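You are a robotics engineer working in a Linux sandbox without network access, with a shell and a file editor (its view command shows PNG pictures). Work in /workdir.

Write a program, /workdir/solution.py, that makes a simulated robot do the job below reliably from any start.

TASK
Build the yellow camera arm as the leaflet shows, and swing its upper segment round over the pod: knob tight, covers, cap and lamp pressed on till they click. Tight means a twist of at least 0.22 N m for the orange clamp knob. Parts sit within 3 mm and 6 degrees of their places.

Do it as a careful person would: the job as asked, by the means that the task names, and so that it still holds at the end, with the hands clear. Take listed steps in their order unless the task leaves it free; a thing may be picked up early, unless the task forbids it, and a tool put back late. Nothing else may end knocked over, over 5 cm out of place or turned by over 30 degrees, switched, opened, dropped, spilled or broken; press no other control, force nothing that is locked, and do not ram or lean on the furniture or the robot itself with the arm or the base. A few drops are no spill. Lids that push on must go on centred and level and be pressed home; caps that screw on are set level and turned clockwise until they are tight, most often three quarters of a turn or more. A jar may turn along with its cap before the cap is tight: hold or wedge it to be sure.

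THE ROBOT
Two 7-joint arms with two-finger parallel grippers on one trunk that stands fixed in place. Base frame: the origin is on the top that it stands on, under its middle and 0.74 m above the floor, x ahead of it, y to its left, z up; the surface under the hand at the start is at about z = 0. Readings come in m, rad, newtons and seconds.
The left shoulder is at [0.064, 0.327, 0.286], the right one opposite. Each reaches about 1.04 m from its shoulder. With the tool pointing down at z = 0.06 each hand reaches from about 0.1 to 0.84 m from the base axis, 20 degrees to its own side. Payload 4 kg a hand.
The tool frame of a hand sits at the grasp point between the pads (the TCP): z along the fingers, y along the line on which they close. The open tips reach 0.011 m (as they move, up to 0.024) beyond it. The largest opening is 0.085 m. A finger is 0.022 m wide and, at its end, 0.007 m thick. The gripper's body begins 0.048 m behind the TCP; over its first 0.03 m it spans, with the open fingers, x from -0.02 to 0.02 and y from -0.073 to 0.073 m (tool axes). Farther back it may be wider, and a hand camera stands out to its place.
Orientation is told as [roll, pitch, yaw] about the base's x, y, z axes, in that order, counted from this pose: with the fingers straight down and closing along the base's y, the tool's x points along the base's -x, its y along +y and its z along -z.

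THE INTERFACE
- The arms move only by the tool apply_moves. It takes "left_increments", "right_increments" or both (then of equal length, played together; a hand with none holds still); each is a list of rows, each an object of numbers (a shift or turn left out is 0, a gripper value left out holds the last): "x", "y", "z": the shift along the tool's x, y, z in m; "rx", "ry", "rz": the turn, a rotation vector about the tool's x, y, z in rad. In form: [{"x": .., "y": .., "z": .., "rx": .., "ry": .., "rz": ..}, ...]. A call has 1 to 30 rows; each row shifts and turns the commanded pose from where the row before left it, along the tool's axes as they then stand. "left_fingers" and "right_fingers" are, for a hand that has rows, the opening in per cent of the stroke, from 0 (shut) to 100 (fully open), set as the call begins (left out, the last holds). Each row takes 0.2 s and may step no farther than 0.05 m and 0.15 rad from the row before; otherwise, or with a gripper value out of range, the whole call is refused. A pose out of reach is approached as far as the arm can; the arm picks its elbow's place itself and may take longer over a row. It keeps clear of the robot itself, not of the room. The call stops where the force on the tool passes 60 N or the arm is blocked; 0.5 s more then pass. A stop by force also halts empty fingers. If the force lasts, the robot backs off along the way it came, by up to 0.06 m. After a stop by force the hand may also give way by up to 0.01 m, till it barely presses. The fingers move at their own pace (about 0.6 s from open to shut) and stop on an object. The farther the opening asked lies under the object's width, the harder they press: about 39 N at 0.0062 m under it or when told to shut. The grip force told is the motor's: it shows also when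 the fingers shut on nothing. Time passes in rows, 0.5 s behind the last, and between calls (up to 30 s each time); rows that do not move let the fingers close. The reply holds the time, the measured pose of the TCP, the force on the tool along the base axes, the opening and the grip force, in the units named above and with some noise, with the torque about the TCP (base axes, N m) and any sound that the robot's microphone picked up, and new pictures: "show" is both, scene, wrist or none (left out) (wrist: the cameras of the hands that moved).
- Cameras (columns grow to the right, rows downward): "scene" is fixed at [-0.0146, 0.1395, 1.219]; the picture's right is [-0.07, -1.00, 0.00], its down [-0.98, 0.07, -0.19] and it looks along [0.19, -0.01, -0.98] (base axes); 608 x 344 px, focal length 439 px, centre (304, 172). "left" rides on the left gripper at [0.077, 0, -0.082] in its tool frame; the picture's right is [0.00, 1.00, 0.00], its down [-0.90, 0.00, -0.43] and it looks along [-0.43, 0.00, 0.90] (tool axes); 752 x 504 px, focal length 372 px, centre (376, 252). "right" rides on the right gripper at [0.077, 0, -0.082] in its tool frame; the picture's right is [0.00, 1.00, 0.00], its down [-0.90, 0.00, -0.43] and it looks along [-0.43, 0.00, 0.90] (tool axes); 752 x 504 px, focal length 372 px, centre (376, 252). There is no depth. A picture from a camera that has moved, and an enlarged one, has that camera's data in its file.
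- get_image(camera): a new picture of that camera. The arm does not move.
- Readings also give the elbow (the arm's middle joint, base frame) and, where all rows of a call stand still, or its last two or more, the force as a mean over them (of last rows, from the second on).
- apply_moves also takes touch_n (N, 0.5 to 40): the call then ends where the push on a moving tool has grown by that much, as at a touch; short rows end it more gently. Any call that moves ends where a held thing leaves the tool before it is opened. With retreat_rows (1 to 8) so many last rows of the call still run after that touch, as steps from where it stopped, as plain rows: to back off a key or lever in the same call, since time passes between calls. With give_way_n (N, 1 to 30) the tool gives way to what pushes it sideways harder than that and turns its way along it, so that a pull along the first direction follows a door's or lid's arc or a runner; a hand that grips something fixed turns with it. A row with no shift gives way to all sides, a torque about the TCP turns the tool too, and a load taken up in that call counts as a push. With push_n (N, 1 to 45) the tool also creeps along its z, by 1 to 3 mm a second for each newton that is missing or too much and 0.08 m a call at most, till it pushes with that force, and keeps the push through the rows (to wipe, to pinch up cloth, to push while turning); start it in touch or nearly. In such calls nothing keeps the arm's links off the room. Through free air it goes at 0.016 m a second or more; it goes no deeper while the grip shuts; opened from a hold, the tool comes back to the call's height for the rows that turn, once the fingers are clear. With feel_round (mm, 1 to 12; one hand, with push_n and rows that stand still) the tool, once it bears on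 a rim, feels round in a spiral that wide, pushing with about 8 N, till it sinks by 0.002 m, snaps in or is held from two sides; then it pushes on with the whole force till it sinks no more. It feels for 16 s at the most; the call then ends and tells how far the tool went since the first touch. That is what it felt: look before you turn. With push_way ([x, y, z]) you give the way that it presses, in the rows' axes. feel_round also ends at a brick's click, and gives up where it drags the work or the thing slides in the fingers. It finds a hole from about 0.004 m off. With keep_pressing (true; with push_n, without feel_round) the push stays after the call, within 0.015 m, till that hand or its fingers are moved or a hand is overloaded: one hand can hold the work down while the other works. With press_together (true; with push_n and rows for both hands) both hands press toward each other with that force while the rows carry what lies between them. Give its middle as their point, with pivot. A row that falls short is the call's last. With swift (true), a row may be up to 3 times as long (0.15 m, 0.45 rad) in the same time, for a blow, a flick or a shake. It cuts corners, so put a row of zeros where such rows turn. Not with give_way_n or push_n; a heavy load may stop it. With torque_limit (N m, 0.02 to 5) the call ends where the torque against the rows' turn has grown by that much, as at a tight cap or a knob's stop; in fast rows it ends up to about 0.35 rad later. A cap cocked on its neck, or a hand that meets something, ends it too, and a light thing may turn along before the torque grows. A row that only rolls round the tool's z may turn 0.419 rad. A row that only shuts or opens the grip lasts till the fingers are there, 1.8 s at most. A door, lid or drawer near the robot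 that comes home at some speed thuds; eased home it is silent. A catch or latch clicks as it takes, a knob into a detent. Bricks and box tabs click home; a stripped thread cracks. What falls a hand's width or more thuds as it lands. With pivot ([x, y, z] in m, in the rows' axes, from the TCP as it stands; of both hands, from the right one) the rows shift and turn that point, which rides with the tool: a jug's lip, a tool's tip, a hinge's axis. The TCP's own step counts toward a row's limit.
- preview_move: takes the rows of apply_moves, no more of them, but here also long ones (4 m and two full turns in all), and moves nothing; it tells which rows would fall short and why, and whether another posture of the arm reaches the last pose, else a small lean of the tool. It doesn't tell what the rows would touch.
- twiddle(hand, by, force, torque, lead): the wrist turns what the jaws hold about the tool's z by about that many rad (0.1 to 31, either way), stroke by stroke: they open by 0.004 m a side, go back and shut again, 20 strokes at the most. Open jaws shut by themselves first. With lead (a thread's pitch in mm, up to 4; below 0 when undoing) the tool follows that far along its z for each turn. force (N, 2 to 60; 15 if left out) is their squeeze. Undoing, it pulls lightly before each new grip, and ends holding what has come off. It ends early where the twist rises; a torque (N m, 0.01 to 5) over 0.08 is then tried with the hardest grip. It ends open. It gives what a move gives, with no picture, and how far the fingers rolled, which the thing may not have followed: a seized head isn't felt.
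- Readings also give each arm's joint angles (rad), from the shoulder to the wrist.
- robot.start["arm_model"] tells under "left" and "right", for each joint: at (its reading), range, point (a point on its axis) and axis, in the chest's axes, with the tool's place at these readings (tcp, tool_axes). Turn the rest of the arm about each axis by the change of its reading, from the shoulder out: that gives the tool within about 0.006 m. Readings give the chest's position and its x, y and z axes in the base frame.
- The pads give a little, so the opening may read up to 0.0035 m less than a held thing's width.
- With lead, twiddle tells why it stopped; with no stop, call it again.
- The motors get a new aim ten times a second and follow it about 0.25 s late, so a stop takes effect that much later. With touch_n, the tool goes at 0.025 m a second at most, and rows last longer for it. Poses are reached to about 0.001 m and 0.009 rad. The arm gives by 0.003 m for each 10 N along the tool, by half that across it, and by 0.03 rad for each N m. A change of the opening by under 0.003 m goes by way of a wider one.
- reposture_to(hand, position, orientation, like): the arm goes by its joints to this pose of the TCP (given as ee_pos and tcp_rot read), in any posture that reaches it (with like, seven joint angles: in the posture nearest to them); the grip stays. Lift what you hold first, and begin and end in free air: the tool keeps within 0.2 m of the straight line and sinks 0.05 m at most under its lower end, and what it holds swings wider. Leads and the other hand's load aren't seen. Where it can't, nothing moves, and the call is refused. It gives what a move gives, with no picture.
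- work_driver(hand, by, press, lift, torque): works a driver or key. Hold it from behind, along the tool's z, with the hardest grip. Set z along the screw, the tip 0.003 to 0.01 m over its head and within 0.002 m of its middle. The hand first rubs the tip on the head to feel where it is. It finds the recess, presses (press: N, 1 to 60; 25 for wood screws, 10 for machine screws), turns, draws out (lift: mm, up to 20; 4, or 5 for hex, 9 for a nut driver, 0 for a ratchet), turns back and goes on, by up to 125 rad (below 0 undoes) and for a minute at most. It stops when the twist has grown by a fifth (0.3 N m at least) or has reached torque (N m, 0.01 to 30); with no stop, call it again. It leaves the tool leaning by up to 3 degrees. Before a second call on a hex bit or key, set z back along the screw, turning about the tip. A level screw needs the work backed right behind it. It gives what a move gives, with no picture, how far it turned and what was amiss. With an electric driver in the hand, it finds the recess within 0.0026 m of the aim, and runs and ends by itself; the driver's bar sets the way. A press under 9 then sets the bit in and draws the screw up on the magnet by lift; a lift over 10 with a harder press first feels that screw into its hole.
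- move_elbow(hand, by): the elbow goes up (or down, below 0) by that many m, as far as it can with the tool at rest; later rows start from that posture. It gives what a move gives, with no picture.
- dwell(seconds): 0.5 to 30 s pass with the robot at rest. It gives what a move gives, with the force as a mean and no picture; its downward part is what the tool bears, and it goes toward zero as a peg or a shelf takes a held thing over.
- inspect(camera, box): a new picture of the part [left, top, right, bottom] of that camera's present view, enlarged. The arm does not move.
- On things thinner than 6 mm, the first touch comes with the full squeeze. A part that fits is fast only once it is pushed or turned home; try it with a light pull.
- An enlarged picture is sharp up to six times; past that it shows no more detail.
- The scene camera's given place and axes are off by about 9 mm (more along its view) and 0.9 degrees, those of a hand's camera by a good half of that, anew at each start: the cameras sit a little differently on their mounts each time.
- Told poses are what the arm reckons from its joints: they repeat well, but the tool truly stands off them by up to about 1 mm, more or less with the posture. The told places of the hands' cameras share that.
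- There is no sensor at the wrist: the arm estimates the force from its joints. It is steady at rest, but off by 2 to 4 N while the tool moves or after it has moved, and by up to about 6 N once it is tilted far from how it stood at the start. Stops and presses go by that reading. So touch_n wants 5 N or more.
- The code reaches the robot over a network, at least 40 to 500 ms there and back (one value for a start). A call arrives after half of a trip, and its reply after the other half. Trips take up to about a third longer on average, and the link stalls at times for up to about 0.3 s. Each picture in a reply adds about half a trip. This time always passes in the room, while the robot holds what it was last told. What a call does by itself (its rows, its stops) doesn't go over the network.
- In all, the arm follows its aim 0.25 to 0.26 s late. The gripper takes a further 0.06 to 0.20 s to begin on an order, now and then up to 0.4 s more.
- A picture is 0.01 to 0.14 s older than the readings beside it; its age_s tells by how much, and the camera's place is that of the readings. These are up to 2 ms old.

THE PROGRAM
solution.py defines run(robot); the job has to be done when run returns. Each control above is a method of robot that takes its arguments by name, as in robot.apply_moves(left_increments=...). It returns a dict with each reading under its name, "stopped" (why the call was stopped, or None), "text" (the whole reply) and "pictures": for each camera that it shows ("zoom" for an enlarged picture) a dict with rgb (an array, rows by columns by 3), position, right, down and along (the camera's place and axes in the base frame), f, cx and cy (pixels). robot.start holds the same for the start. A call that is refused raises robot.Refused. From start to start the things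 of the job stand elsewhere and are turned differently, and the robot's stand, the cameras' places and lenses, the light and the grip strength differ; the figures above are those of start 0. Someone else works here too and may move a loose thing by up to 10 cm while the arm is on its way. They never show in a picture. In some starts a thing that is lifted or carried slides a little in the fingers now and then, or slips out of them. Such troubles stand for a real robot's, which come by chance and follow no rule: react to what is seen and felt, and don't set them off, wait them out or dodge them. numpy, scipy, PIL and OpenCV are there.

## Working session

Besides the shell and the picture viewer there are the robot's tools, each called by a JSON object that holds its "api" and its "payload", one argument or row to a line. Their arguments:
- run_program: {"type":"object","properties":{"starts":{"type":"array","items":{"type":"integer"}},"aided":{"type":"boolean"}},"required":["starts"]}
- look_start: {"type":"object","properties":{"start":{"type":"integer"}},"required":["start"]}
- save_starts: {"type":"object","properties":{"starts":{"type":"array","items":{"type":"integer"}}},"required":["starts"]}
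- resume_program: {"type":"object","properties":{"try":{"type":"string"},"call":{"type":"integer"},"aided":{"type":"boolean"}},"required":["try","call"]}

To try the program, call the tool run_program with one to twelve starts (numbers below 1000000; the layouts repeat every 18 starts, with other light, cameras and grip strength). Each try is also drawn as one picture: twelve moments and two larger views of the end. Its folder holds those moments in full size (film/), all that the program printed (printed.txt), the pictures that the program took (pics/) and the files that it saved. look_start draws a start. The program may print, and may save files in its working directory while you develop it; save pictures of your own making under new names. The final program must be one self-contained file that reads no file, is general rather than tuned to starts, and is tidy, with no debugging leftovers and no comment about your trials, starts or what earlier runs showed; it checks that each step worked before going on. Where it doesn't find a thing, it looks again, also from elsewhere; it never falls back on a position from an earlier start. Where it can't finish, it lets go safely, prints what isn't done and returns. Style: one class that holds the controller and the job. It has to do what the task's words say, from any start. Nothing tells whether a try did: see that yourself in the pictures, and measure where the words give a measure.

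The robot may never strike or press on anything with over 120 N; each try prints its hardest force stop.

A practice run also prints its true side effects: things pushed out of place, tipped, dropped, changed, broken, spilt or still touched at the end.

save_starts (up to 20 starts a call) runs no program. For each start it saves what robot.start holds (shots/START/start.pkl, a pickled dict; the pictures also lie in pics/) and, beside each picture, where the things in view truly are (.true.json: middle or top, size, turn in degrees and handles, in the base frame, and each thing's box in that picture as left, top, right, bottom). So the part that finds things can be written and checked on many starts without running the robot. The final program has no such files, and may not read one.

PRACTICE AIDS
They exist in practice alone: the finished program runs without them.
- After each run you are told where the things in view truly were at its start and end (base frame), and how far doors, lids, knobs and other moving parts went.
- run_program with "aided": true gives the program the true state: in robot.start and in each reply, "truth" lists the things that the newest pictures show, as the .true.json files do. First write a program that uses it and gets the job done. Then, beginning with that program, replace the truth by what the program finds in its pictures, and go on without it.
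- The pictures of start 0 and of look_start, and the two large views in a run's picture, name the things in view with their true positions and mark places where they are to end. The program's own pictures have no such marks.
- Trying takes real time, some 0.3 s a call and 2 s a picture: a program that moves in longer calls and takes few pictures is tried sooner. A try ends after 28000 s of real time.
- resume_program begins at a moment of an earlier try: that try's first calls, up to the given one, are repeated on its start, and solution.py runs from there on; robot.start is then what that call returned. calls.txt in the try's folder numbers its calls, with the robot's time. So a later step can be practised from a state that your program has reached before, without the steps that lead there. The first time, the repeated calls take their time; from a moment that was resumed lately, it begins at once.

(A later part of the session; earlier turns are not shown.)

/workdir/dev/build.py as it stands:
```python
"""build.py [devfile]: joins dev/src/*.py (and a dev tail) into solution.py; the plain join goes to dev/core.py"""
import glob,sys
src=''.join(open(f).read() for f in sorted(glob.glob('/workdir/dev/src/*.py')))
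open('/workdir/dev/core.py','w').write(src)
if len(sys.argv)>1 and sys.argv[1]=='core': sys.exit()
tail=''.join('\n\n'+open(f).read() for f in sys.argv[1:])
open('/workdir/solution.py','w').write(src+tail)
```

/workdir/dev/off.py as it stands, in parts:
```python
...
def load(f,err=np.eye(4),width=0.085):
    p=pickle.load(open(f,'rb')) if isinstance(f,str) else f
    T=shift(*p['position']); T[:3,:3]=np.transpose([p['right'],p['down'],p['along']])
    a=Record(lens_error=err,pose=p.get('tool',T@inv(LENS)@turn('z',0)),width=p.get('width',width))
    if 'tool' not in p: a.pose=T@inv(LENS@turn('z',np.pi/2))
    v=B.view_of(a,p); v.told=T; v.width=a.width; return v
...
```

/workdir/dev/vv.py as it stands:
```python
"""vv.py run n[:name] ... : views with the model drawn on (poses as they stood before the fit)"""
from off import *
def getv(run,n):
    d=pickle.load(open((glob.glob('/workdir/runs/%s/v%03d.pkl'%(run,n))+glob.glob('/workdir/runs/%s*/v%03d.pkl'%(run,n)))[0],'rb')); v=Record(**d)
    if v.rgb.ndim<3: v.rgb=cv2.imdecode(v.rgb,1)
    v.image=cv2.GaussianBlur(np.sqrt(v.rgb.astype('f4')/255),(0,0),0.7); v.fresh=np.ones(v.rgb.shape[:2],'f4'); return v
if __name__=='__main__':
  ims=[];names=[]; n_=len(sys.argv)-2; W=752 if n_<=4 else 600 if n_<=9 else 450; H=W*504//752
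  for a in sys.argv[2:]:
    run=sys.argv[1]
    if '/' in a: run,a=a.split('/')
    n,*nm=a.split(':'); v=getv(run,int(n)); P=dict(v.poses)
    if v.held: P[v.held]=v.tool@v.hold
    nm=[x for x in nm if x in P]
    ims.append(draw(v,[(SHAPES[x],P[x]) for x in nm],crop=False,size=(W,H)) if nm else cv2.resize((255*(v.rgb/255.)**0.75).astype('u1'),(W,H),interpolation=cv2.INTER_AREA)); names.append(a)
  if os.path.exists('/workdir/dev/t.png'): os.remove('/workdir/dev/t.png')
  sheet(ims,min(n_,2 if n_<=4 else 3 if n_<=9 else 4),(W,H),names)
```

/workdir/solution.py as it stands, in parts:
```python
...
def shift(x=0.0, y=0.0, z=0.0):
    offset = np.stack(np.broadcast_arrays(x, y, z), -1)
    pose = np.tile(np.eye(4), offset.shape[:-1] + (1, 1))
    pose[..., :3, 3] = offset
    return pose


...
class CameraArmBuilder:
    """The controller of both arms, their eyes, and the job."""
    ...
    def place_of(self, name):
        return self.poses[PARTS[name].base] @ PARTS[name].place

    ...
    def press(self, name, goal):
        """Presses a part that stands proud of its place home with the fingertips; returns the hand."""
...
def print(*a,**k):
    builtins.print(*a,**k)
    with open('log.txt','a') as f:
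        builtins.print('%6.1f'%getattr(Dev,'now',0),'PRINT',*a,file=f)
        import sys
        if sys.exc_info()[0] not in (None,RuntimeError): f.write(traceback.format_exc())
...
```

```bash
cd /workdir/dev; python3 build.py tail.py; rm -rf /tmp/src_043; cp -r src /tmp/src_043; cp ../solution.py /tmp/solution_043.py; grep -n "def click_home" -A42 ../solution.py; python3 -m pyflakes ../solution.py 2>&1 | head; tail -5 ../solution.py
cat > /tmp/t4.py <<'EOF'
import sys; sys.path.insert(0,'/workdir/dev')
from cw import *
b=CameraArmBuilder.__new__(CameraArmBuilder); b.__dict__.update(pickle.load(open('/tmp/b221.pkl','rb')))
b.travel=lambda a,q:print('travel',a.side,q); b.set_fingers=lambda a,w:print('fing',w)
def gl(a,*t,**k): print('glide',[np.round(x[:3,3]*1000,1) for x in t],k); a.pose=t[-1]
b.glide=gl
def pl(a,s,**k): print('play',k); b.heard+='snap'*(k['push_n']>20)
b.play=pl
for n in ('cap','short','long'):
    b.heard=''; b.poses[n]=shift(z=0.0015)@b.place_of(n); print(b.press(n,b.place_of(n)).side, b.place_of(n)[:3,3]*1000)
EOF
python3 /tmp/t4.py | tail -14
```

```text
1532:    def click_home(self, arm):
1533-        """Pushes harder and harder till the click is heard; a held cover that doesn't give is felt into its slot."""
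1534-        pushes = [dict(force=13), dict(force=17)]
1535-        if arm.held is None:
1536-            pushes += [dict(force=22), dict(force=28)]
1537-        elif PARTS[arm.held].oblong:
1538-            pushes += [dict(force=22, feel_round=2.5)]
1539-        for options in pushes:
1540-            if 'snap' not in self.heard:
1541-                self.push(arm, **options)
1542-        return 'snap' in self.heard
1543-
1544-    def press(self, name, goal):
1545-        """Presses a part that stands proud of its place home with the fingertips; returns the hand."""
1546-        spec, (along, height, width) = PARTS[name], PRESS_SPOTS[name]
1547-        moves = shift(z=np.array([0.003, 0.012, spec.entry + 0.01, spec.entry + 0.04]))
1548-        plan = self.hover(goal @ shift(along, 0, height), width, moves, {name, 'lower', 'upper'})
1549-        if plan is None:
1550-            raise RuntimeError(f'no hand can press on the {name}')
1551-        arm, self.troubled = plan.arm, True
1552-        self.glide(arm, shift(z=self.poses[name][2, 3] - goal[2, 3]) @ plan.way[1], pace=0.01)
1553-        self.glide(arm, shift(z=-0.006) @ plan.way[0], pace=0.003, touch_n=10)
1554-        clicked = name not in CLICKING or self.click_home(arm)
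1555-        for force in (20, 35):
1556-            if name not in CLICKING and arm.pose[2, 3] > plan.way[0][2, 3] - 0.001:
1557-                self.push(arm, force)
1558-        self.glide(arm, plan.way[-1], pace=0.015)
1559-        self.set_fingers(arm, spec.width + 0.01)
1560-        if not clicked:
1561-            raise self.failure(name, 'did not click')
1562-        return arm
1563-
1564-    def put(self, arm):
1565-        """Takes the held part over its place, measures both there, and puts it in."""
1566-        name, spec = arm.held, PARTS[arm.held]
1567-        for _ in range(3):
1568-            place = self.best_place(arm, name, arm.hold)
1569-            if place.cost == np.inf:
1570-                raise RuntimeError(f'the {name} sits badly in the fingers')
1571-            self.travel(arm, place.q[-1])
1572-            goal = shift(z=-spec.drop) @ place.way[0] @ arm.hold
1573-            mouth = shift(*carry(goal, np.array([BORE * (name == 'arm'), 0, spec.entry]))[0])
1574-            points = np.vstack([self.bounds(name, arm.pose @ arm.hold), self.bounds(name, goal), mouth[:3, 3]])
python3.13: No module named pyflakes
        print(f'Not done: {", ".join(dict.fromkeys(self.to_do))}.' if self.to_do else 'The camera arm is built.')


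def run(robot):
    CameraArmBuilder(robot).run()
play {'push_n': 22, 'push_way': [9.728052352916393e-18, -1.2807177087955423e-16, 1.0]}
glide [array([199. , 149.9, 230.8])] {'pace': 0.015}
fing 0.046000000000000006
right [199.02 149.87 145.94]
travel right [ 1.32  0.65  0.    1.2   0.    1.29 -0.27]
fing 0.003
glide [array([199.2, 209.9, 190.9])] {'pace': 0.01}
glide [array([199.2, 209.9, 174.4])] {'pace': 0.003, 'touch_n': 10}
play {'push_n': 13, 'push_way': [9.728052352916393e-18, -1.2807177087955423e-16, 1.0]}
play {'push_n': 17, 'push_way': [9.728052352916393e-18, -1.2807177087955423e-16, 1.0]}
play {'push_n': 22, 'push_way': [9.728052352916393e-18, -1.2807177087955423e-16, 1.0]}
glide [array([199.2, 209.9, 222.4])] {'pace': 0.015}
fing 0.036000000000000004
right [199.18 209.87 140.74]Traceback (most recent call last):
  File "/tmp/t4.py", line 10, in <module>
    b.heard=''; b.poses[n]=shift(z=0.0015)@b.place_of(n); print(b.press(n,b.place_of(n)).side, b.place_of(n)[:3,3]*1000)
                                                                ~~~~~~~^^^^^^^^^^^^^^^^^
  File "/workdir/dev/core.py", line 1550, in press
    raise RuntimeError(f'no hand can press on the {name}')
RuntimeError: no hand can press on the long
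```

{"api": "run_program", "payload": {
  "starts": [224,225,226,227,228,229,230,231,232,233,234,235]
}}

```text
start 224: the program ran to its end; ended at 766 s after 366 calls; force stops 0; side effects: none; picture: runs/043_start224/film.png
truly, at the start (base frame, m): bronze thrust ring middle [0.247, 0.18, 0.004], turned 87.0 degrees; yellow jointed arm middle [0.169, -0.094, 0.025], turned 117.0 degrees; red locating pin middle [0.334, 0.271, 0.007], turned 85.0 degrees; test pod middle [0.256, -0.327, 0.022], turned -87.0 degrees; thick washer middle [0.237, 0.109, 0.004], turned -38.0 degrees; nylon sleeve middle [0.458, -0.472, 0.015], turned 118.0 degrees; round camera middle [0.136, 0.252, 0.044], turned -131.0 degrees; orange clamp knob middle [0.331, 0.384, 0.014], turned -41.0 degrees; long cable cover middle [0.268, 0.527, 0.007], turned 2.0 degrees; short cable cover middle [0.355, -0.392, 0.007], turned -166.0 degrees; grey elbow cap middle [0.456, -0.274, 0.008], turned 66.0 degrees; green signal lamp middle [0.465, -0.335, 0.013], turned -145.0 degrees; leaflet middle [0.619, -0.029, 0.133], turned -90.0 degrees; tape measure middle [0.675, -0.36, 0.033], turned -110.0 degrees; two-way radio middle [0.67, -0.48, 0.093], turned -78.0 degrees
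truly, at the end (base frame, m): yellow jointed arm middle [0.45, 0.108, 0.113], turned -90.0 degrees; test pod middle [0.347, -0.06, 0.03], turned -73.0 degrees; thick washer middle [0.45, 0.17, 0.142], turned -38.0 degrees; nylon sleeve middle [0.348, -0.057, 0.141], turned 178.0 degrees; round camera middle [0.349, -0.057, 0.154], turned -176.0 degrees; orange clamp knob middle [0.45, 0.17, 0.159], turned -67.0 degrees; long cable cover middle [0.45, 0.084, 0.118], turned -90.0 degrees; short cable cover middle [0.398, -0.029, 0.149], turned -151.0 degrees; green signal lamp middle [0.349, -0.057, 0.205], turned -100.0 degrees
truly, parts that move: camera arm upper segment turns from 0 (shut) to 120 (open) degrees: 0 at the start, 0 to 119.9 on the way, 119.3 at the end
The camera arm is built.

start 225: the program ran to its end; ended at 839 s after 361 calls; force stops 0; side effects: none; picture: runs/043_start225/film.png
truly, at the start (base frame, m): bronze thrust ring middle [0.217, -0.227, 0.004], turned 139.0 degrees; yellow jointed arm middle [0.506, -0.532, 0.025], turned -52.0 degrees; test pod middle [0.695, -0.421, 0.022], turned -54.0 degrees; thick washer middle [0.014, 0.103, 0.004], turned 77.0 degrees; nylon sleeve middle [0.382, -0.366, 0.015], turned -163.0 degrees; round camera middle [0.116, -0.053, 0.044], turned -170.0 degrees; orange clamp knob middle [0.148, 0.06, 0.014], turned 141.0 degrees; long cable cover middle [0.03, -0.124, 0.007], turned -178.0 degrees; short cable cover middle [0.731, -0.348, 0.007], turned -175.0 degrees; grey elbow cap middle [0.371, -0.283, 0.008], turned 156.0 degrees; green signal lamp middle [0.431, -0.324, 0.013], turned 36.0 degrees; leaflet middle [0.614, -0.015, 0.133], turned -45.0 degrees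; camera arm upper segment middle [0.544, -0.582, 0.049], turned to 0.0 degrees (shut 0.0, open 120.0); pen pot middle [0.407, 0.265, 0.049], turned -45.0 degrees
truly, at the end (base frame, m): bronze thrust ring middle [0.34, 0.014, 0.084], turned 147.0 degrees; yellow jointed arm middle [0.384, -0.03, 0.113], turned -45.0 degrees; red locating pin middle [0.301, 0.053, 0.106], turned 131.0 degrees; test pod middle [0.43, -0.219, 0.03], turned -24.0 degrees; thick washer middle [0.339, 0.014, 0.142], turned 31.0 degrees; nylon sleeve middle [0.429, -0.221, 0.141], turned -165.0 degrees; round camera middle [0.429, -0.221, 0.154], turned 160.0 degrees; orange clamp knob middle [0.339, 0.014, 0.159], turned 63.0 degrees; long cable cover middle [0.4, -0.047, 0.118], turned 135.0 degrees; short cable cover middle [0.444, -0.164, 0.149], turned -104.0 degrees; grey elbow cap middle [0.459, -0.106, 0.155], turned 171.0 degrees; green signal lamp middle [0.429, -0.221, 0.205], turned 51.0 degrees
truly, parts that move: camera arm upper segment turns from 0 (shut) to 120 (open) degrees: 0 at the start, 0 to 120.8 on the way, 120.5 at the end
Trouble: the ring was missed.
The camera arm is built.

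start 226: the program ran to its end; ended at 729 s after 358 calls; force stops 0; side effects: none; picture: runs/043_start226/film.png
truly, at the start (base frame, m): bronze thrust ring middle [0.316, 0.412, 0.004], turned -158.0 degrees; yellow jointed arm middle [0.118, -0.059, 0.025], turned 88.0 degrees; red locating pin middle [0.232, 0.15, 0.007], turned -63.0 degrees; test pod middle [0.449, -0.373, 0.022], turned 43.0 degrees; thick washer middle [0.55, 0.356, 0.004], turned -106.0 degrees; nylon sleeve middle [0.263, -0.03, 0.015], turned 156.0 degrees; round camera middle [0.579, 0.443, 0.044], turned 132.0 degrees; orange clamp knob middle [0.27, 0.651, 0.014], turned -86.0 degrees; long cable cover middle [0.233, 0.311, 0.007], turned -86.0 degrees; short cable cover middle [0.221, -0.155, 0.007], turned -169.0 degrees; grey elbow cap middle [0.38, -0.125, 0.008], turned 150.0 degrees; green signal lamp middle [0.489, -0.196, 0.013], turned 54.0 degrees; parts holder middle [0.455, 0.48, 0.013], turned -90.0 degrees; pen pot middle [0.675, 0.4, 0.049], turned -90.0 degrees; leaflet middle [0.617, 0.056, 0.133], turned -89.0 degrees; insulating tape middle [0.65, 0.53, 0.01], turned -90.0 degrees
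truly, at the end (base frame, m): yellow jointed arm middle [0.45, 0.208, 0.113], turned -90.0 degrees; red locating pin middle [0.45, 0.325, 0.106], turned 55.0 degrees; test pod middle [0.348, 0.041, 0.03], turned 103.0 degrees; thick washer middle [0.45, 0.271, 0.142], turned -136.0 degrees; nylon sleeve middle [0.349, 0.041, 0.141], turned 122.0 degrees; round camera middle [0.349, 0.041, 0.154], turned 87.0 degrees; orange clamp knob middle [0.45, 0.27, 0.159], turned 148.0 degrees; long cable cover middle [0.45, 0.184, 0.118], turned -89.0 degrees; short cable cover middle [0.399, 0.07, 0.149], turned -150.0 degrees; grey elbow cap middle [0.451, 0.1, 0.155], turned -179.0 degrees; green signal lamp middle [0.349, 0.041, 0.205], turned 68.0 degrees
truly, parts that move: camera arm upper segment turns from 0 (shut) to 120 (open) degrees: 0 at the start, 0 to 120.5 on the way, 120.2 at the end
Trouble: the ring was missed.
The camera arm is built.

start 227: the program ran to its end; ended at 1663 s after 596 calls; force stops 0; side effects: none; picture: runs/043_start227/film.png
truly, at the start (base frame, m): bronze thrust ring middle [0.209, 0.093, 0.004], turned 166.0 degrees; yellow jointed arm middle [0.136, -0.139, 0.025], turned -78.0 degrees; red locating pin middle [0.563, 0.259, 0.007], turned 149.0 degrees; test pod middle [0.38, -0.229, 0.022], turned 56.0 degrees; thick washer middle [0.251, 0.259, 0.004], turned 31.0 degrees; nylon sleeve middle [0.245, -0.302, 0.015], turned 71.0 degrees; round camera middle [0.249, 0.325, 0.044], turned -155.0 degrees; orange clamp knob middle [0.232, 0.185, 0.014], turned -168.0 degrees; long cable cover middle [0.557, 0.433, 0.007], turned 124.0 degrees; short cable cover middle [0.359, -0.416, 0.007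], turned -132.0 degrees; grey elbow cap middle [0.346, -0.336, 0.008], turned -34.0 degrees; green signal lamp middle [0.251, -0.148, 0.013], turned -108.0 degrees; leaflet middle [0.616, -0.046, 0.133], turned -92.0 degrees; camera arm upper segment middle [0.149, -0.201, 0.049], turned to 0.0 degrees (shut 0.0, open 120.0); parts holder middle [0.455, 0.33, 0.013], turned -90.0 degrees
truly, at the end (base frame, m): yellow jointed arm middle [0.45, 0.057, 0.113], turned -90.0 degrees; red locating pin middle [0.451, 0.175, 0.106], turned 56.0 degrees; test pod middle [0.348, -0.109, 0.03], turned 71.0 degrees; thick washer middle [0.45, 0.121, 0.142], turned 1.0 degrees; nylon sleeve middle [0.346, -0.108, 0.141], turned 100.0 degrees; round camera middle [0.347, -0.108, 0.154], turned 175.0 degrees; orange clamp knob middle [0.45, 0.12, 0.159], turned 114.0 degrees; long cable cover middle [0.449, 0.034, 0.118], turned 90.0 degrees; short cable cover middle [0.397, -0.08, 0.149], turned -151.0 degrees; grey elbow cap middle [0.449, -0.05, 0.155], turned 11.0 degrees; green signal lamp middle [0.347, -0.108, 0.205], turned -93.0 degrees
truly, parts that move: camera arm upper segment turns from 0 (shut) to 120 (open) degrees: 0 at the start, 0 to 120.2 on the way, 119.8 at the end
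Trouble: the ring slipped out of the fingers.
Trouble: the long was missed.
Trouble: the long was out of reach.
Trouble: the long was missed.
Trouble: the long is not where it was seen.
Trouble: the long is not where it was seen.
The camera arm is built.

start 228: the program ran to its end; ended at 825 s after 347 calls; force stops 0; side effects: none; picture: runs/043_start228/film.png
truly, at the start (base frame, m): bronze thrust ring middle [0.181, 0.116, 0.004], turned -70.0 degrees; yellow jointed arm middle [0.184, -0.236, 0.025], turned 93.0 degrees; red locating pin middle [0.561, 0.283, 0.007], turned 176.0 degrees; test pod middle [0.552, -0.364, 0.022], turned -114.0 degrees; thick washer middle [0.296, 0.426, 0.004], turned 82.0 degrees; nylon sleeve middle [0.352, -0.169, 0.015], turned 167.0 degrees; round camera middle [0.336, 0.342, 0.044], turned -63.0 degrees; orange clamp knob middle [0.279, 0.074, 0.014], turned 122.0 degrees; long cable cover middle [0.175, 0.415, 0.007], turned 92.0 degrees; short cable cover middle [0.184, -0.021, 0.007], turned -14.0 degrees; grey elbow cap middle [0.289, -0.351, 0.008], turned -82.0 degrees; green signal lamp middle [0.385, -0.262, 0.013], turned -3.0 degrees; leaflet middle [0.617, -0.011, 0.133], turned -90.0 degrees; parts holder middle [0.455, 0.38, 0.013], turned -90.0 degrees; camera arm upper segment middle [0.181, -0.173, 0.049], turned to 0.0 degrees (shut 0.0, open 120.0); pen pot middle [0.675, 0.3, 0.049], turned -90.0 degrees
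truly, at the end (base frame, m): yellow jointed arm middle [0.451, 0.108, 0.113], turned -89.0 degrees; red locating pin middle [0.449, 0.225, 0.106], turned 22.0 degrees; test pod middle [0.348, -0.059, 0.03], turned -69.0 degrees; thick washer middle [0.45, 0.17, 0.142], turned 52.0 degrees; nylon sleeve middle [0.351, -0.061, 0.141], turned -178.0 degrees; round camera middle [0.35, -0.061, 0.154], turned -121.0 degrees; orange clamp knob middle [0.45, 0.17, 0.159], turned 64.0 degrees; long cable cover middle [0.451, 0.084, 0.118], turned -90.0 degrees; short cable cover middle [0.401, -0.031, 0.149], turned -149.0 degrees; grey elbow cap middle [0.452, 0.0, 0.155], turned -21.0 degrees; green signal lamp middle [0.35, -0.061, 0.205], turned -3.0 degrees
truly, parts that move: camera arm upper segment turns from 0 (shut) to 120 (open) degrees: 0 at the start, 0 to 121.1 on the way, 120.4 at the end
Trouble: the long did not go in.
The camera arm is built.

start 229: the program ran to its end; ended at 768 s after 346 calls; force stops 0; side effects: none; picture: runs/043_start229/film.png
truly, at the start (base frame, m): bronze thrust ring middle [0.151, -0.293, 0.004], turned 126.0 degrees; yellow jointed arm middle [0.501, -0.577, 0.025], turned 160.0 degrees; red locating pin middle [0.161, 0.021, 0.007], turned -40.0 degrees; test pod middle [0.641, -0.523, 0.022], turned 84.0 degrees; thick washer middle [0.178, -0.183, 0.004], turned -172.0 degrees; nylon sleeve middle [0.266, -0.368, 0.015], turned -65.0 degrees; round camera middle [0.284, 0.126, 0.044], turned -32.0 degrees; orange clamp knob middle [-0.014, 0.173, 0.014], turned -69.0 degrees; long cable cover middle [-0.005, -0.162, 0.007], turned 4.0 degrees; short cable cover middle [0.743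, -0.353, 0.007], turned 128.0 degrees; grey elbow cap middle [0.485, -0.39, 0.008], turned 79.0 degrees; green signal lamp middle [0.54, -0.351, 0.013], turned -42.0 degrees; leaflet middle [0.574, -0.053, 0.133], turned -47.0 degrees; camera arm upper segment middle [0.442, -0.555, 0.049], turned to 0.0 degrees (shut 0.0, open 120.0); pen pot middle [0.407, 0.194, 0.049], turned -45.0 degrees
truly, at the end (base frame, m): bronze thrust ring middle [0.34, -0.056, 0.084], turned 137.0 degrees; yellow jointed arm middle [0.383, -0.101, 0.113], turned -45.0 degrees; red locating pin middle [0.301, -0.017, 0.106], turned -56.0 degrees; test pod middle [0.43, -0.292, 0.03], turned 114.0 degrees; thick washer middle [0.34, -0.056, 0.142], turned -166.0 degrees; nylon sleeve middle [0.43, -0.292, 0.141], turned -47.0 degrees; round camera middle [0.43, -0.292, 0.154], turned -152.0 degrees; long cable cover middle [0.4, -0.117, 0.118], turned -45.0 degrees; short cable cover middle [0.444, -0.235, 0.149], turned 76.0 degrees; grey elbow cap middle [0.459, -0.177, 0.155], turned 124.0 degrees; green signal lamp middle [0.43, -0.292, 0.205], turned -41.0 degrees
truly, parts that move: camera arm upper segment turns from 0 (shut) to 120 (open) degrees: 0 at the start, 0 to 121 on the way, 120.7 at the end
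The camera arm is built.

start 230: the program ran to its end; ended at 853 s after 366 calls; force stops 0; side effects: none; picture: runs/043_start230/film.png
truly, at the start (base frame, m): bronze thrust ring middle [0.068, 0.168, 0.004], turned -124.0 degrees; yellow jointed arm middle [0.169, -0.538, 0.025], turned -86.0 degrees; red locating pin middle [0.197, -0.091, 0.011], turned -149.0 degrees; test pod middle [0.317, -0.511, 0.022], turned -121.0 degrees; thick washer middle [0.042, -0.231, 0.004], turned 21.0 degrees; nylon sleeve middle [0.26, -0.621, 0.015], turned 99.0 degrees; round camera middle [0.268, 0.055, 0.044], turned 101.0 degrees; orange clamp knob middle [0.107, -0.168, 0.014], turned -12.0 degrees; long cable cover middle [0.003, -0.102, 0.007], turned -83.0 degrees; short cable cover middle [0.0, -0.478, 0.007], turned 57.0 degrees; grey elbow cap middle [0.385, -0.608, 0.008], turned -73.0 degrees; green signal lamp middle [0.149, -0.239, 0.013], turned 124.0 degrees; pen pot middle [0.575, 0.0, 0.049], turned -90.0 degrees; leaflet middle [0.526, -0.359, 0.133], turned -89.0 degrees; parts holder middle [0.355, 0.08, 0.013], turned -90.0 degrees; camera arm upper segment middle [0.174, -0.601, 0.049], turned to 0.0 degrees (shut 0.0, open 120.0)
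truly, at the end (base frame, m): bronze thrust ring middle [0.35, -0.13, 0.084], turned -179.0 degrees; yellow jointed arm middle [0.351, -0.192, 0.113], turned -90.0 degrees; red locating pin middle [0.35, -0.075, 0.106], turned 69.0 degrees; test pod middle [0.249, -0.359, 0.03], turned -75.0 degrees; thick washer middle [0.35, -0.13, 0.142], turned 52.0 degrees; nylon sleeve middle [0.25, -0.36, 0.141], turned -175.0 degrees; round camera middle [0.251, -0.36, 0.154], turned 42.0 degrees; orange clamp knob middle [0.35, -0.13, 0.159], turned -42.0 degrees; long cable cover middle [0.351, -0.216, 0.118], turned -89.0 degrees; short cable cover middle [0.3, -0.331, 0.149], turned -149.0 degrees; grey elbow cap middle [0.351, -0.3, 0.155], turned -41.0 degrees; green signal lamp middle [0.251, -0.36, 0.205], turned 154.0 degrees
truly, parts that move: camera arm upper segment turns from 0 (shut) to 120 (open) degrees: 0 at the start, 0 to 120.8 on the way, 120.5 at the end
The camera arm is built.

start 231: the program ran to its end; ended at 1145 s after 469 calls; force stops 0; side effects: none; picture: runs/043_start231/film.png
truly, at the start (base frame, m): bronze thrust ring middle [0.252, 0.353, 0.004], turned 7.0 degrees; yellow jointed arm middle [0.174, -0.123, 0.025], turned 101.0 degrees; red locating pin middle [0.191, 0.606, 0.007], turned 41.0 degrees; test pod middle [0.487, -0.344, 0.022], turned -16.0 degrees; thick washer middle [0.158, 0.264, 0.004], turned 90.0 degrees; nylon sleeve middle [0.375, -0.087, 0.015], turned 19.0 degrees; round camera middle [0.317, 0.33, 0.027], turned 1.0 degrees; orange clamp knob middle [0.253, 0.136, 0.014], turned 11.0 degrees; long cable cover middle [0.443, 0.545, 0.007], turned -83.0 degrees; short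 cable cover middle [0.337, -0.162, 0.007], turned 28.0 degrees; grey elbow cap middle [0.119, 0.132, 0.008], turned 122.0 degrees; green signal lamp middle [0.426, -0.237, 0.013], turned 18.0 degrees; pen pot middle [0.675, 0.4, 0.049], turned -90.0 degrees; leaflet middle [0.617, 0.044, 0.133], turned -90.0 degrees; parts holder middle [0.352, 0.468, 0.013], turned -89.0 degrees; insulating tape middle [0.65, 0.53, 0.01], turned -90.0 degrees
truly, at the end (base frame, m): yellow jointed arm middle [0.45, 0.207, 0.113], turned -90.0 degrees; red locating pin middle [0.451, 0.325, 0.106], turned 7.0 degrees; test pod middle [0.347, 0.041, 0.03], turned 29.0 degrees; thick washer middle [0.45, 0.271, 0.142], turned 60.0 degrees; nylon sleeve middle [0.346, 0.042, 0.141], turned 18.0 degrees; round camera middle [0.347, 0.042, 0.154], turned -6.0 degrees; orange clamp knob middle [0.45, 0.27, 0.159], turned 46.0 degrees; long cable cover middle [0.45, 0.184, 0.118], turned -90.0 degrees; short cable cover middle [0.397, 0.071, 0.149], turned 29.0 degrees; grey elbow cap middle [0.449, 0.1, 0.155], turned 91.0 degrees; green signal lamp middle [0.347, 0.042, 0.205], turned 62.0 degrees
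truly, parts that move: camera arm upper segment turns from 0 (shut) to 120 (open) degrees: 0 at the start, 0 to 120.2 on the way, 119.6 at the end
Trouble: the ring slipped out of the fingers.
Trouble: the camera slipped out of the fingers.
Trouble: the camera is not where it was seen.
The camera arm is built.

start 232: the program ran to its end; ended at 848 s after 349 calls; force stops 0; side effects: none; picture: runs/043_start232/film.png
truly, at the start (base frame, m): bronze thrust ring middle [0.438, -0.047, 0.004], turned 3.0 degrees; yellow jointed arm middle [0.044, -0.616, 0.025], turned 68.0 degrees; red locating pin middle [0.149, -0.032, 0.007], turned -7.0 degrees; test pod middle [0.32, -0.577, 0.022], turned -176.0 degrees; thick washer middle [0.186, 0.059, 0.004], turned -47.0 degrees; nylon sleeve middle [0.333, -0.478, 0.015], turned 99.0 degrees; round camera middle [0.478, 0.042, 0.044], turned -3.0 degrees; orange clamp knob middle [0.094, -0.177, 0.014], turned 113.0 degrees; long cable cover middle [0.22, 0.215, 0.007], turned -31.0 degrees; short cable cover middle [0.203, -0.574, 0.007], turned -55.0 degrees; green signal lamp middle [0.368, -0.423, 0.013], turned 57.0 degrees; pen pot middle [0.575, 0.0, 0.049], turned -90.0 degrees; leaflet middle [0.522, -0.313, 0.133], turned -91.0 degrees; tape measure middle [0.575, -0.66, 0.033], turned -110.0 degrees; parts holder middle [0.355, 0.08, 0.013], turned -90.0 degrees; two-way radio middle [0.57, -0.78, 0.093], turned -78.0 degrees
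truly, at the end (base frame, m): bronze thrust ring middle [0.35, -0.13, 0.084], turned -1.0 degrees; yellow jointed arm middle [0.35, -0.193, 0.113], turned -91.0 degrees; red locating pin middle [0.351, -0.075, 0.106], turned -11.0 degrees; test pod middle [0.249, -0.359, 0.03], turned -145.0 degrees; thick washer middle [0.35, -0.129, 0.142], turned -91.0 degrees; nylon sleeve middle [0.246, -0.358, 0.141], turned 67.0 degrees; round camera middle [0.246, -0.358, 0.154], turned -94.0 degrees; orange clamp knob middle [0.35, -0.13, 0.159], turned 96.0 degrees; long cable cover middle [0.349, -0.216, 0.118], turned -90.0 degrees; short cable cover middle [0.296, -0.329, 0.149], turned 30.0 degrees; grey elbow cap middle [0.349, -0.3, 0.155], turned -84.0 degrees; green signal lamp middle [0.246, -0.358, 0.205], turned 71.0 degrees
truly, parts that move: camera arm upper segment turns from 0 (shut) to 120 (open) degrees: 0 at the start, 0 to 120.6 on the way, 120 at the end
The camera arm is built.

start 233: the program ran to its end; ended at 803 s after 350 calls; force stops 0; side effects: none; picture: runs/043_start233/film.png
truly, at the start (base frame, m): bronze thrust ring middle [0.191, 0.18, 0.004], turned -23.0 degrees; yellow jointed arm middle [0.313, -0.419, 0.025], turned 2.0 degrees; red locating pin middle [0.321, 0.376, 0.007], turned -56.0 degrees; test pod middle [0.234, -0.336, 0.022], turned 160.0 degrees; thick washer middle [0.243, 0.439, 0.004], turned 63.0 degrees; nylon sleeve middle [0.134, 0.099, 0.015], turned 67.0 degrees; round camera middle [0.494, 0.518, 0.044], turned 121.0 degrees; long cable cover middle [0.187, 0.27, 0.007], turned 153.0 degrees; short cable cover middle [0.416, -0.275, 0.007], turned 39.0 degrees; grey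 elbow cap middle [0.285, -0.239, 0.008], turned -132.0 degrees; green signal lamp middle [0.214, -0.006, 0.013], turned 6.0 degrees; leaflet middle [0.575, -0.013, 0.133], turned -90.0 degrees; camera arm upper segment middle [0.376, -0.416, 0.049], turned to 0.0 degrees (shut 0.0, open 120.0); tape measure middle [0.625, -0.31, 0.033], turned -110.0 degrees; two-way radio middle [0.62, -0.43, 0.093], turned -78.0 degrees
truly, at the end (base frame, m): yellow jointed arm middle [0.4, 0.158, 0.113], turned -90.0 degrees; red locating pin middle [0.4, 0.275, 0.106], turned 38.0 degrees; test pod middle [0.299, -0.01, 0.03], turned 175.0 degrees; thick washer middle [0.4, 0.221, 0.142], turned 34.0 degrees; nylon sleeve middle [0.3, -0.01, 0.141], turned 114.0 degrees; round camera middle [0.3, -0.011, 0.154], turned 61.0 degrees; orange clamp knob middle [0.4, 0.22, 0.159], turned 62.0 degrees; long cable cover middle [0.401, 0.134, 0.118], turned 90.0 degrees; short cable cover middle [0.35, 0.019, 0.149], turned 31.0 degrees; grey elbow cap middle [0.401, 0.05, 0.155], turned -101.0 degrees; green signal lamp middle [0.3, -0.011, 0.205], turned 20.0 degrees
truly, parts that move: camera arm upper segment turns from 0 (shut) to 120 (open) degrees: 0 at the start, 0 to 120.8 on the way, 120.6 at the end
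The camera arm is built.

start 234: the program ran to its end; ended at 758 s after 337 calls; force stops 0; side effects: none; picture: runs/043_start234/film.png
truly, at the start (base frame, m): bronze thrust ring middle [0.153, 0.243, 0.004], turned 167.0 degrees; yellow jointed arm middle [0.322, -0.25, 0.025], turned -63.0 degrees; red locating pin middle [0.341, 0.431, 0.007], turned -141.0 degrees; test pod middle [0.412, -0.449, 0.022], turned -97.0 degrees; thick washer middle [0.437, 0.51, 0.004], turned -132.0 degrees; nylon sleeve middle [0.086, -0.172, 0.015], turned 97.0 degrees; round camera middle [0.166, 0.316, 0.044], turned 138.0 degrees; orange clamp knob middle [0.251, 0.262, 0.014], turned 94.0 degrees; long cable cover middle [0.267, 0.521, 0.007], turned -76.0 degrees; short cable cover middle [0.205, 0.036, 0.007], turned -1.0 degrees; grey elbow cap middle [0.253, 0.099, 0.008], turned -119.0 degrees; green signal lamp middle [0.191, -0.121, 0.013], turned 177.0 degrees; leaflet middle [0.624, -0.045, 0.133], turned -90.0 degrees; parts holder middle [0.455, 0.38, 0.013], turned -90.0 degrees; camera arm upper segment middle [0.351, -0.307, 0.049], turned to 0.0 degrees (shut 0.0, open 120.0); pen pot middle [0.675, 0.3, 0.049], turned -90.0 degrees
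truly, at the end (base frame, m): bronze thrust ring middle [0.45, 0.17, 0.084], turned 137.0 degrees; yellow jointed arm middle [0.45, 0.107, 0.113], turned -90.0 degrees; red locating pin middle [0.45, 0.225, 0.106], turned 23.0 degrees; test pod middle [0.347, -0.059, 0.03], turned -52.0 degrees; thick washer middle [0.451, 0.171, 0.142], turned -177.0 degrees; nylon sleeve middle [0.346, -0.058, 0.141], turned 125.0 degrees; round camera middle [0.347, -0.058, 0.154], turned 138.0 degrees; orange clamp knob middle [0.45, 0.17, 0.159], turned 20.0 degrees; long cable cover middle [0.45, 0.084, 0.118], turned -90.0 degrees; short cable cover middle [0.397, -0.03, 0.149], turned -150.0 degrees; grey elbow cap middle [0.45, 0.0, 0.155], turned -165.0 degrees; green signal lamp middle [0.347, -0.058, 0.205], turned 146.0 degrees
truly, parts that move: camera arm upper segment turns from 0 (shut) to 120 (open) degrees: 0 at the start, 0 to 120.1 on the way, 119.7 at the end
The camera arm is built.

start 235: the program ran to its end; ended at 846 s after 350 calls; force stops 0; side effects: none; picture: runs/043_start235/film.png
truly, at the start (base frame, m): bronze thrust ring middle [0.168, 0.237, 0.004], turned 122.0 degrees; yellow jointed arm middle [0.171, -0.126, 0.025], turned 67.0 degrees; red locating pin middle [0.585, 0.338, 0.007], turned -4.0 degrees; test pod middle [0.461, -0.202, 0.022], turned 131.0 degrees; thick washer middle [0.33, 0.484, 0.004], turned -96.0 degrees; nylon sleeve middle [0.475, -0.058, 0.015], turned -101.0 degrees; round camera middle [0.226, 0.467, 0.044], turned 69.0 degrees; orange clamp knob middle [0.319, 0.568, 0.014], turned 146.0 degrees; long cable cover middle [0.523, 0.646, 0.007], turned -105.0 degrees;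 short cable cover middle [0.305, -0.13, 0.007], turned -85.0 degrees; grey elbow cap middle [0.404, -0.117, 0.008], turned -117.0 degrees; green signal lamp middle [0.175, 0.107, 0.013], turned 63.0 degrees; leaflet middle [0.625, 0.042, 0.133], turned -90.0 degrees; parts holder middle [0.455, 0.48, 0.013], turned -90.0 degrees; insulating tape middle [0.65, 0.53, 0.01], turned -90.0 degrees; pen pot middle [0.675, 0.4, 0.049], turned -90.0 degrees
truly, at the end (base frame, m): yellow jointed arm middle [0.45, 0.208, 0.113], turned -90.0 degrees; red locating pin middle [0.45, 0.325, 0.106], turned 80.0 degrees; test pod middle [0.348, 0.041, 0.03], turned 146.0 degrees; thick washer middle [0.451, 0.27, 0.142], turned -120.0 degrees; nylon sleeve middle [0.35, 0.039, 0.141], turned -116.0 degrees; round camera middle [0.35, 0.039, 0.154], turned 9.0 degrees; orange clamp knob middle [0.45, 0.27, 0.159], turned 43.0 degrees; long cable cover middle [0.451, 0.184, 0.118], turned -89.0 degrees; short cable cover middle [0.399, 0.069, 0.149], turned 31.0 degrees; grey elbow cap middle [0.451, 0.1, 0.155], turned -86.0 degrees; green signal lamp middle [0.35, 0.039, 0.205], turned 93.0 degrees
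truly, parts that move: camera arm upper segment turns from 0 (shut) to 120 (open) degrees: 0 at the start, 0 to 120.8 on the way, 120.7 at the end
The camera arm is built.
```

```bash
cd /workdir/runs; ls 043_start227 043_start227/film; head -c 1500 043_start227/calls.txt; echo; grep -c . 043_start227/calls.txt; grep -il "snap\|click" 043_start227/* 2>/dev/null
```

```text
043_start227:
calls.txt
film
film.png
pics
printed.txt
solution.py

043_start227/film:
00_0s.png
01_59s.png
02_99s.png
03_159s.png
04_252s.png
05_395s.png
06_545s.png
07_765s.png
08_946s.png
09_1199s.png
10_1421s.png
11_1663s.png
1 9.0 s reposture_to
2 12.2 s reposture_to
3 14.9 s apply_moves
4 16.3 s dwell
5 16.6 s get_image
6 21.4 s apply_moves
7 22.9 s dwell
8 23.3 s get_image
9 29.7 s reposture_to
10 31.1 s dwell
11 31.5 s get_image
12 38.1 s reposture_to
13 42.1 s reposture_to
14 46.4 s reposture_to
15 47.8 s dwell
16 48.2 s get_image
17 52.6 s apply_moves
18 54.0 s dwell
19 54.4 s get_image
20 58.7 s reposture_to
21 61.5 s reposture_to
22 65.5 s reposture_to
23 66.8 s dwell
24 67.2 s get_image
25 71.3 s apply_moves
26 72.7 s dwell
27 73.0 s get_image
28 77.0 s apply_moves
29 78.4 s dwell
30 78.8 s get_image
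31 82.7 s apply_moves
32 84.0 s dwell
33 84.4 s get_image
34 90.8 s reposture_to
35 92.2 s dwell
36 92.5 s get_image
37 99.0 s reposture_to
38 103.0 s reposture_to
39 107.1 s reposture_to
40 108.5 s dwell
41 108.9 s get_image
42 113.1 s apply_moves
43 114.5 s dwell
44 115.1 s get_image
45 119.7 s reposture_to
46 122.4 s reposture_to
47 125.1 s reposture_to
48 127.8 s reposture_to
49 129.2 s dwell
50 129.5 s get_image
51 133.5 s apply_moves
52 134.9 s dwell
53 135.3 s get_image
54 142.4 s reposture_to
55 143.8 s dwell
56 144.2 s get_image
57 150.7 s reposture_to
58 154.9 s reposture_to
59 159.1 s reposture_to
60 160.6 s dwell
61 161.0 s get_image
62 164.5 s apply_moves
63 166.0 s dwell
64 166.4 s get_image
65 169.9 s apply_moves
66 172.2 s apply_moves
67 173.7 s dwell
68 174.2 s inspect
69 175.7 s apply_moves
70 177.4 s apply_moves
71 179.1 s apply_moves
72 180.6 s apply_moves
73 182.2 s apply
595
043_start227/solution.py
```

View /workdir/runs/043_start227/film.png

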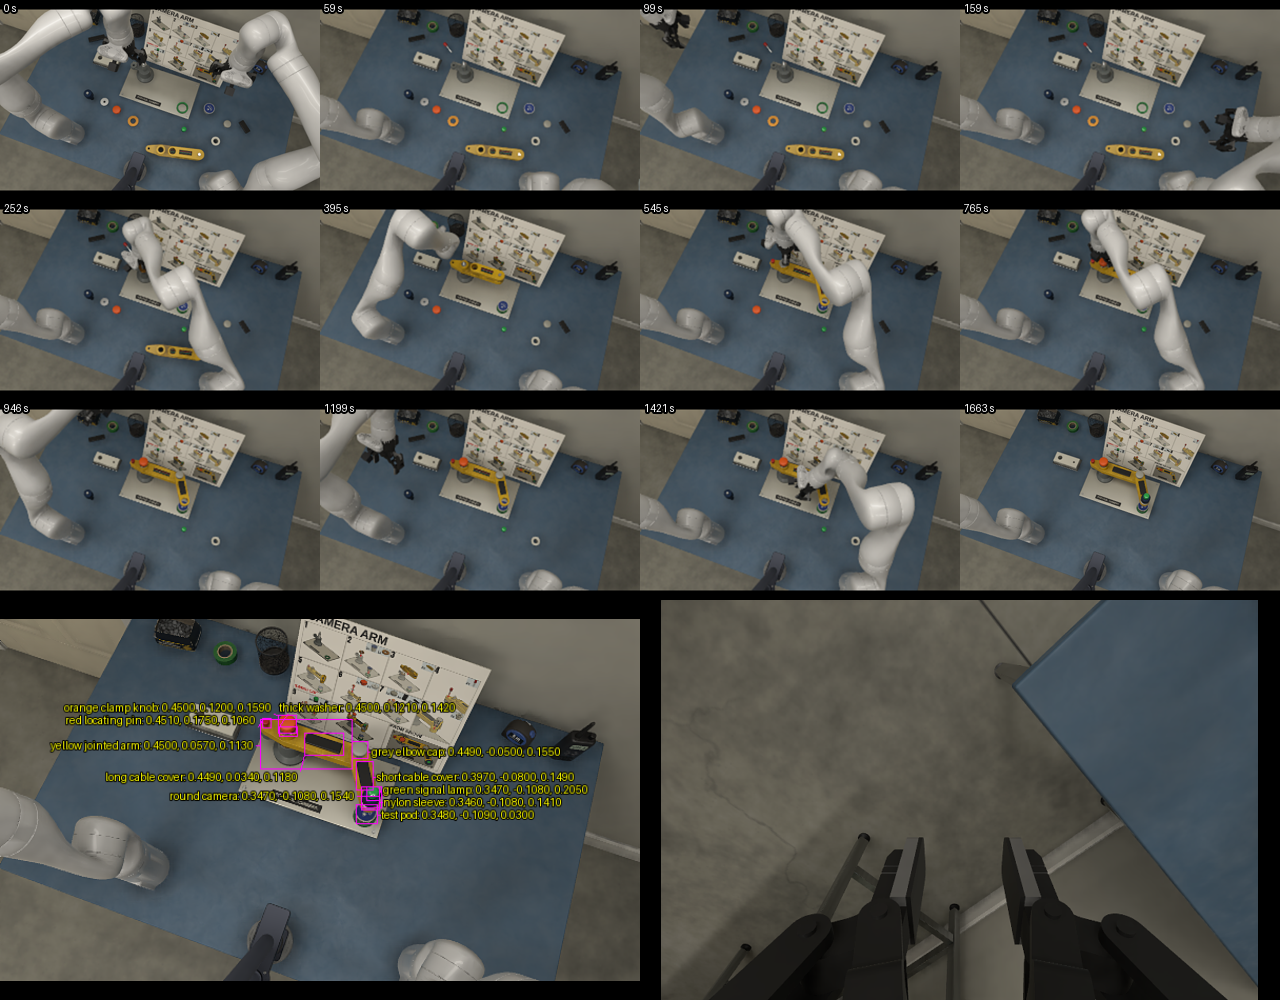

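```bash
cd /workdir/dev; cat sheet.py; awk '$2>860 && $2<1440' ../runs/043_start227/calls.txt | grep -n "inspect\|get_image" | awk '{print $1,$2,$4}' | cut -d: -f2 | tr '\n' ';'; ls ../runs/043_start227/pics | grep png | tr '\n' ' '
```

```text
import sys,glob,cv2,numpy as np,os
run,a,b=sys.argv[1],int(sys.argv[2]),int(sys.argv[3]); cols=int(sys.argv[4]) if len(sys.argv)>4 else 4
fs=[f for f in sorted(glob.glob('/workdir/runs/%s/pics/*.png'%run)) if a<=int(os.path.basename(f).split('_')[0])<=b]
W=1500//cols; H=W*2//3; ims=[]
for f in fs:
    im=cv2.imread(f); s=min(W/im.shape[1],H/im.shape[0]); im=cv2.resize(im,None,fx=s,fy=s,interpolation=cv2.INTER_AREA)
    c=np.zeros((H,W,3),np.uint8); c[:im.shape[0],:im.shape[1]]=im[:H,:W]; cv2.putText(c,os.path.basename(f)[:-4],(4,16),0,0.55,(0,255,255),2); ims.append(c)
while len(ims)%cols: ims.append(ims[0]*0)
cv2.imwrite('/workdir/dev/t.png',np.vstack([np.hstack(ims[i:i+cols]) for i in range(0,len(ims),cols)]))
341 863.5 inspect;347 873.2 inspect;354 891.5 get_image;357 898.2 get_image;360 904.5 get_image;366 927.8 get_image;369 933.3 get_image;374 947.7 get_image;380 961.0 inspect;389 974.6 get_image;392 989.2 get_image;398 1014.8 get_image;401 1030.0 get_image;405 1053.2 get_image;408 1066.7 get_image;413 1092.5 get_image;416 1109.1 inspect;419 1115.0 get_image;422 1131.6 get_image;425 1146.8 get_image;428 1161.6 get_image;433 1186.0 get_image;436 1200.4 get_image;441 1225.3 get_image;449 1263.9 inspect;458 1278.0 get_image;465 1307.6 get_image;468 1323.1 get_image;471 1340.6 get_image;474 1359.5 get_image;478 1381.5 inspect;482 1387.1 get_image;485 1403.3 get_image;000_left.png 000_right.png 000_scene.png 007_left.png 011_left.png 015_left.png 022_right.png 026_right.png 033_left.png 037_left.png 041_left.png 045_left.png 049_left.png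 056_right.png 060_right.png 068_left.png 072_left.png 076_left.png 083_right.png 086_right.png 091_zoom.png 099_zoom.png 106_zoom.png 113_zoom.png 123_right.png 127_zoom.png 131_zoom.png 140_zoom.png 147_zoom.png 163_zoom.png 170_zoom.png 181_left.png 186_zoom.png 195_zoom.png 202_zoom.png 207_zoom.png 211_zoom.png 218_zoom.png 230_left.png 233_zoom.png 238_zoom.png 249_zoom.png 256_zoom.png 261_zoom.png 271_zoom.png 282_zoom.png 290_zoom.png 297_zoom.png 301_zoom.png 305_zoom.png 312_zoom.png 361_zoom.png 366_zoom.png 374_zoom.png 380_zoom.png 385_zoom.png 394_zoom.png 400_zoom.png 407_left.png 411_left.png 414_left.png 420_right.png 423_right.png 429_left.png 435_zoom.png 444_left.png 447_left.png 454_right.png 457_right.png 461_left.png 465_left.png 470_right.png 473_zoom.png 476_right.png 480_right.png 483_right.png 486_right.png 491_left.png 495_left.png 500_right.png 509_zoom.png 518_left.png 525_right.png 528_right.png 532_right.png 535_right.png 539_zoom.png 543_right.png 546_right.png 553_zoom.png 559_right.png 567_zoom.png 572_zoom.png 581_zoom.png 587_zoom.png 591_zoom.png 595_zoom.png 603_zoom.png 609_zoom.png 620_zoom.png 627_zoom.png 633_zoom.png 639_zoom.png 649_zoom.png 656_zoom.png 
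```

```bash
cd /workdir/dev; python3 sheet.py 043_start227 398 556 6
```

```text
(no output)
```

View /workdir/dev/t.png

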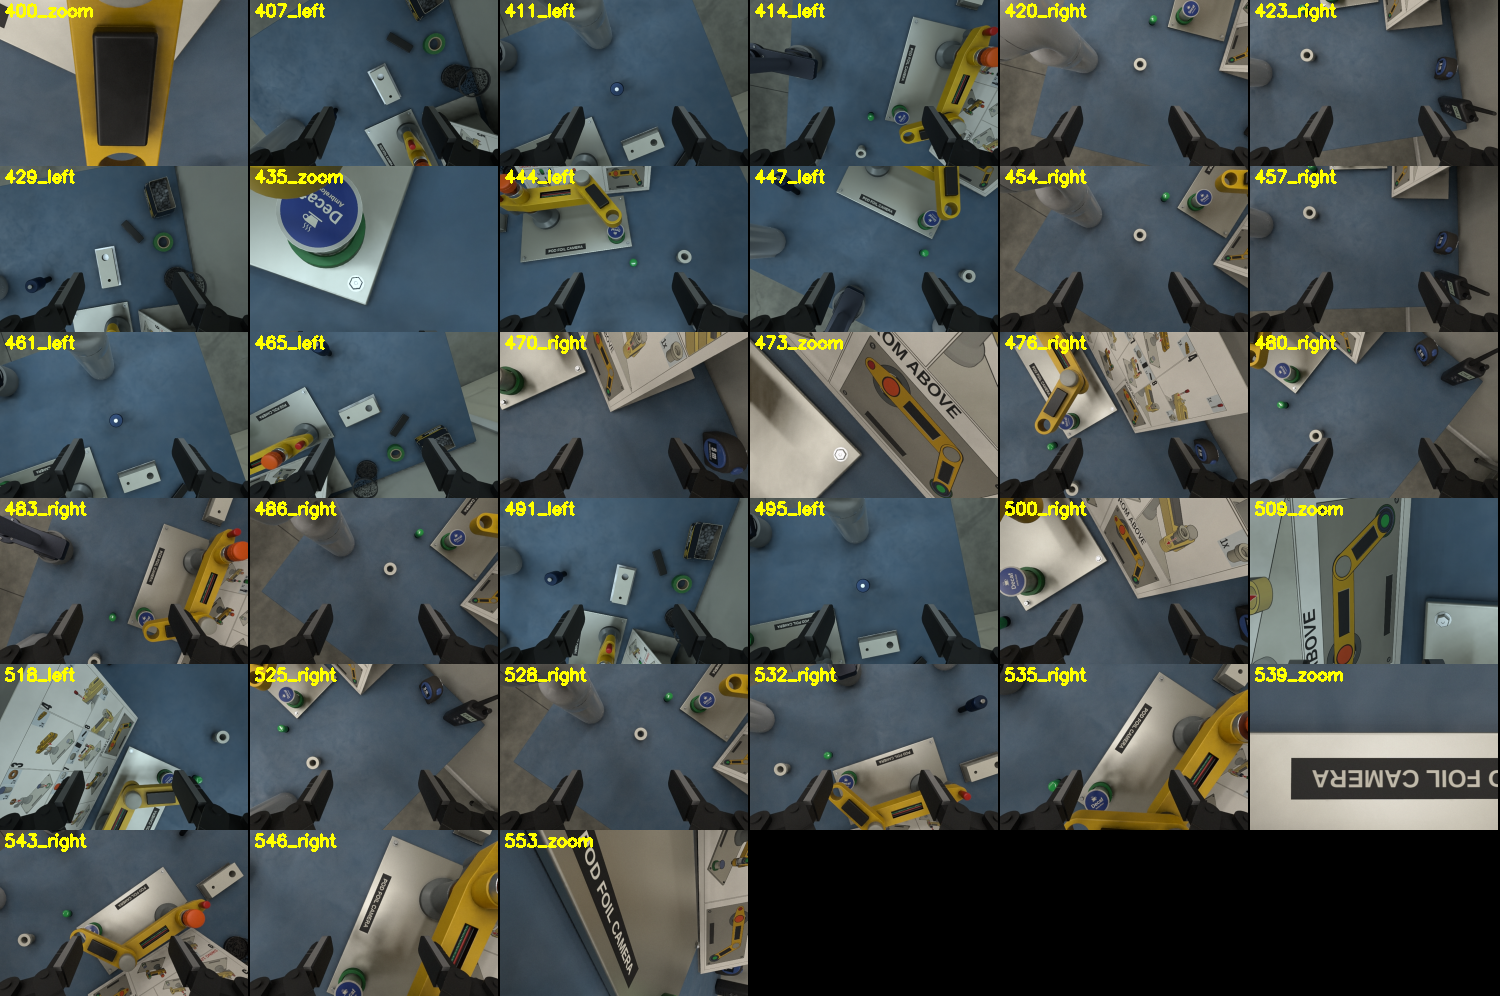

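{"api": "save_starts", "payload": {
  "starts": [224,225,226,227,228,229,230,231,232,233,234,235]
}}

```text
shots/224: start.pkl, pics/000_scene.true.json, pics/000_right.true.json, pics/000_left.true.json
shots/225: start.pkl, pics/000_scene.true.json, pics/000_right.true.json, pics/000_left.true.json
shots/226: start.pkl, pics/000_scene.true.json, pics/000_right.true.json, pics/000_left.true.json
shots/227: start.pkl, pics/000_scene.true.json, pics/000_right.true.json, pics/000_left.true.json
shots/228: start.pkl, pics/000_scene.true.json, pics/000_right.true.json, pics/000_left.true.json
shots/229: start.pkl, pics/000_scene.true.json, pics/000_right.true.json, pics/000_left.true.json
shots/230: start.pkl, pics/000_scene.true.json, pics/000_right.true.json, pics/000_left.true.json
shots/231: start.pkl, pics/000_scene.true.json, pics/000_right.true.json, pics/000_left.true.json
shots/232: start.pkl, pics/000_scene.true.json, pics/000_right.true.json, pics/000_left.true.json
shots/233: start.pkl, pics/000_scene.true.json, pics/000_right.true.json, pics/000_left.true.json
shots/234: start.pkl, pics/000_scene.true.json, pics/000_right.true.json, pics/000_left.true.json
shots/235: start.pkl, pics/000_scene.true.json, pics/000_right.true.json, pics/000_left.true.json
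```

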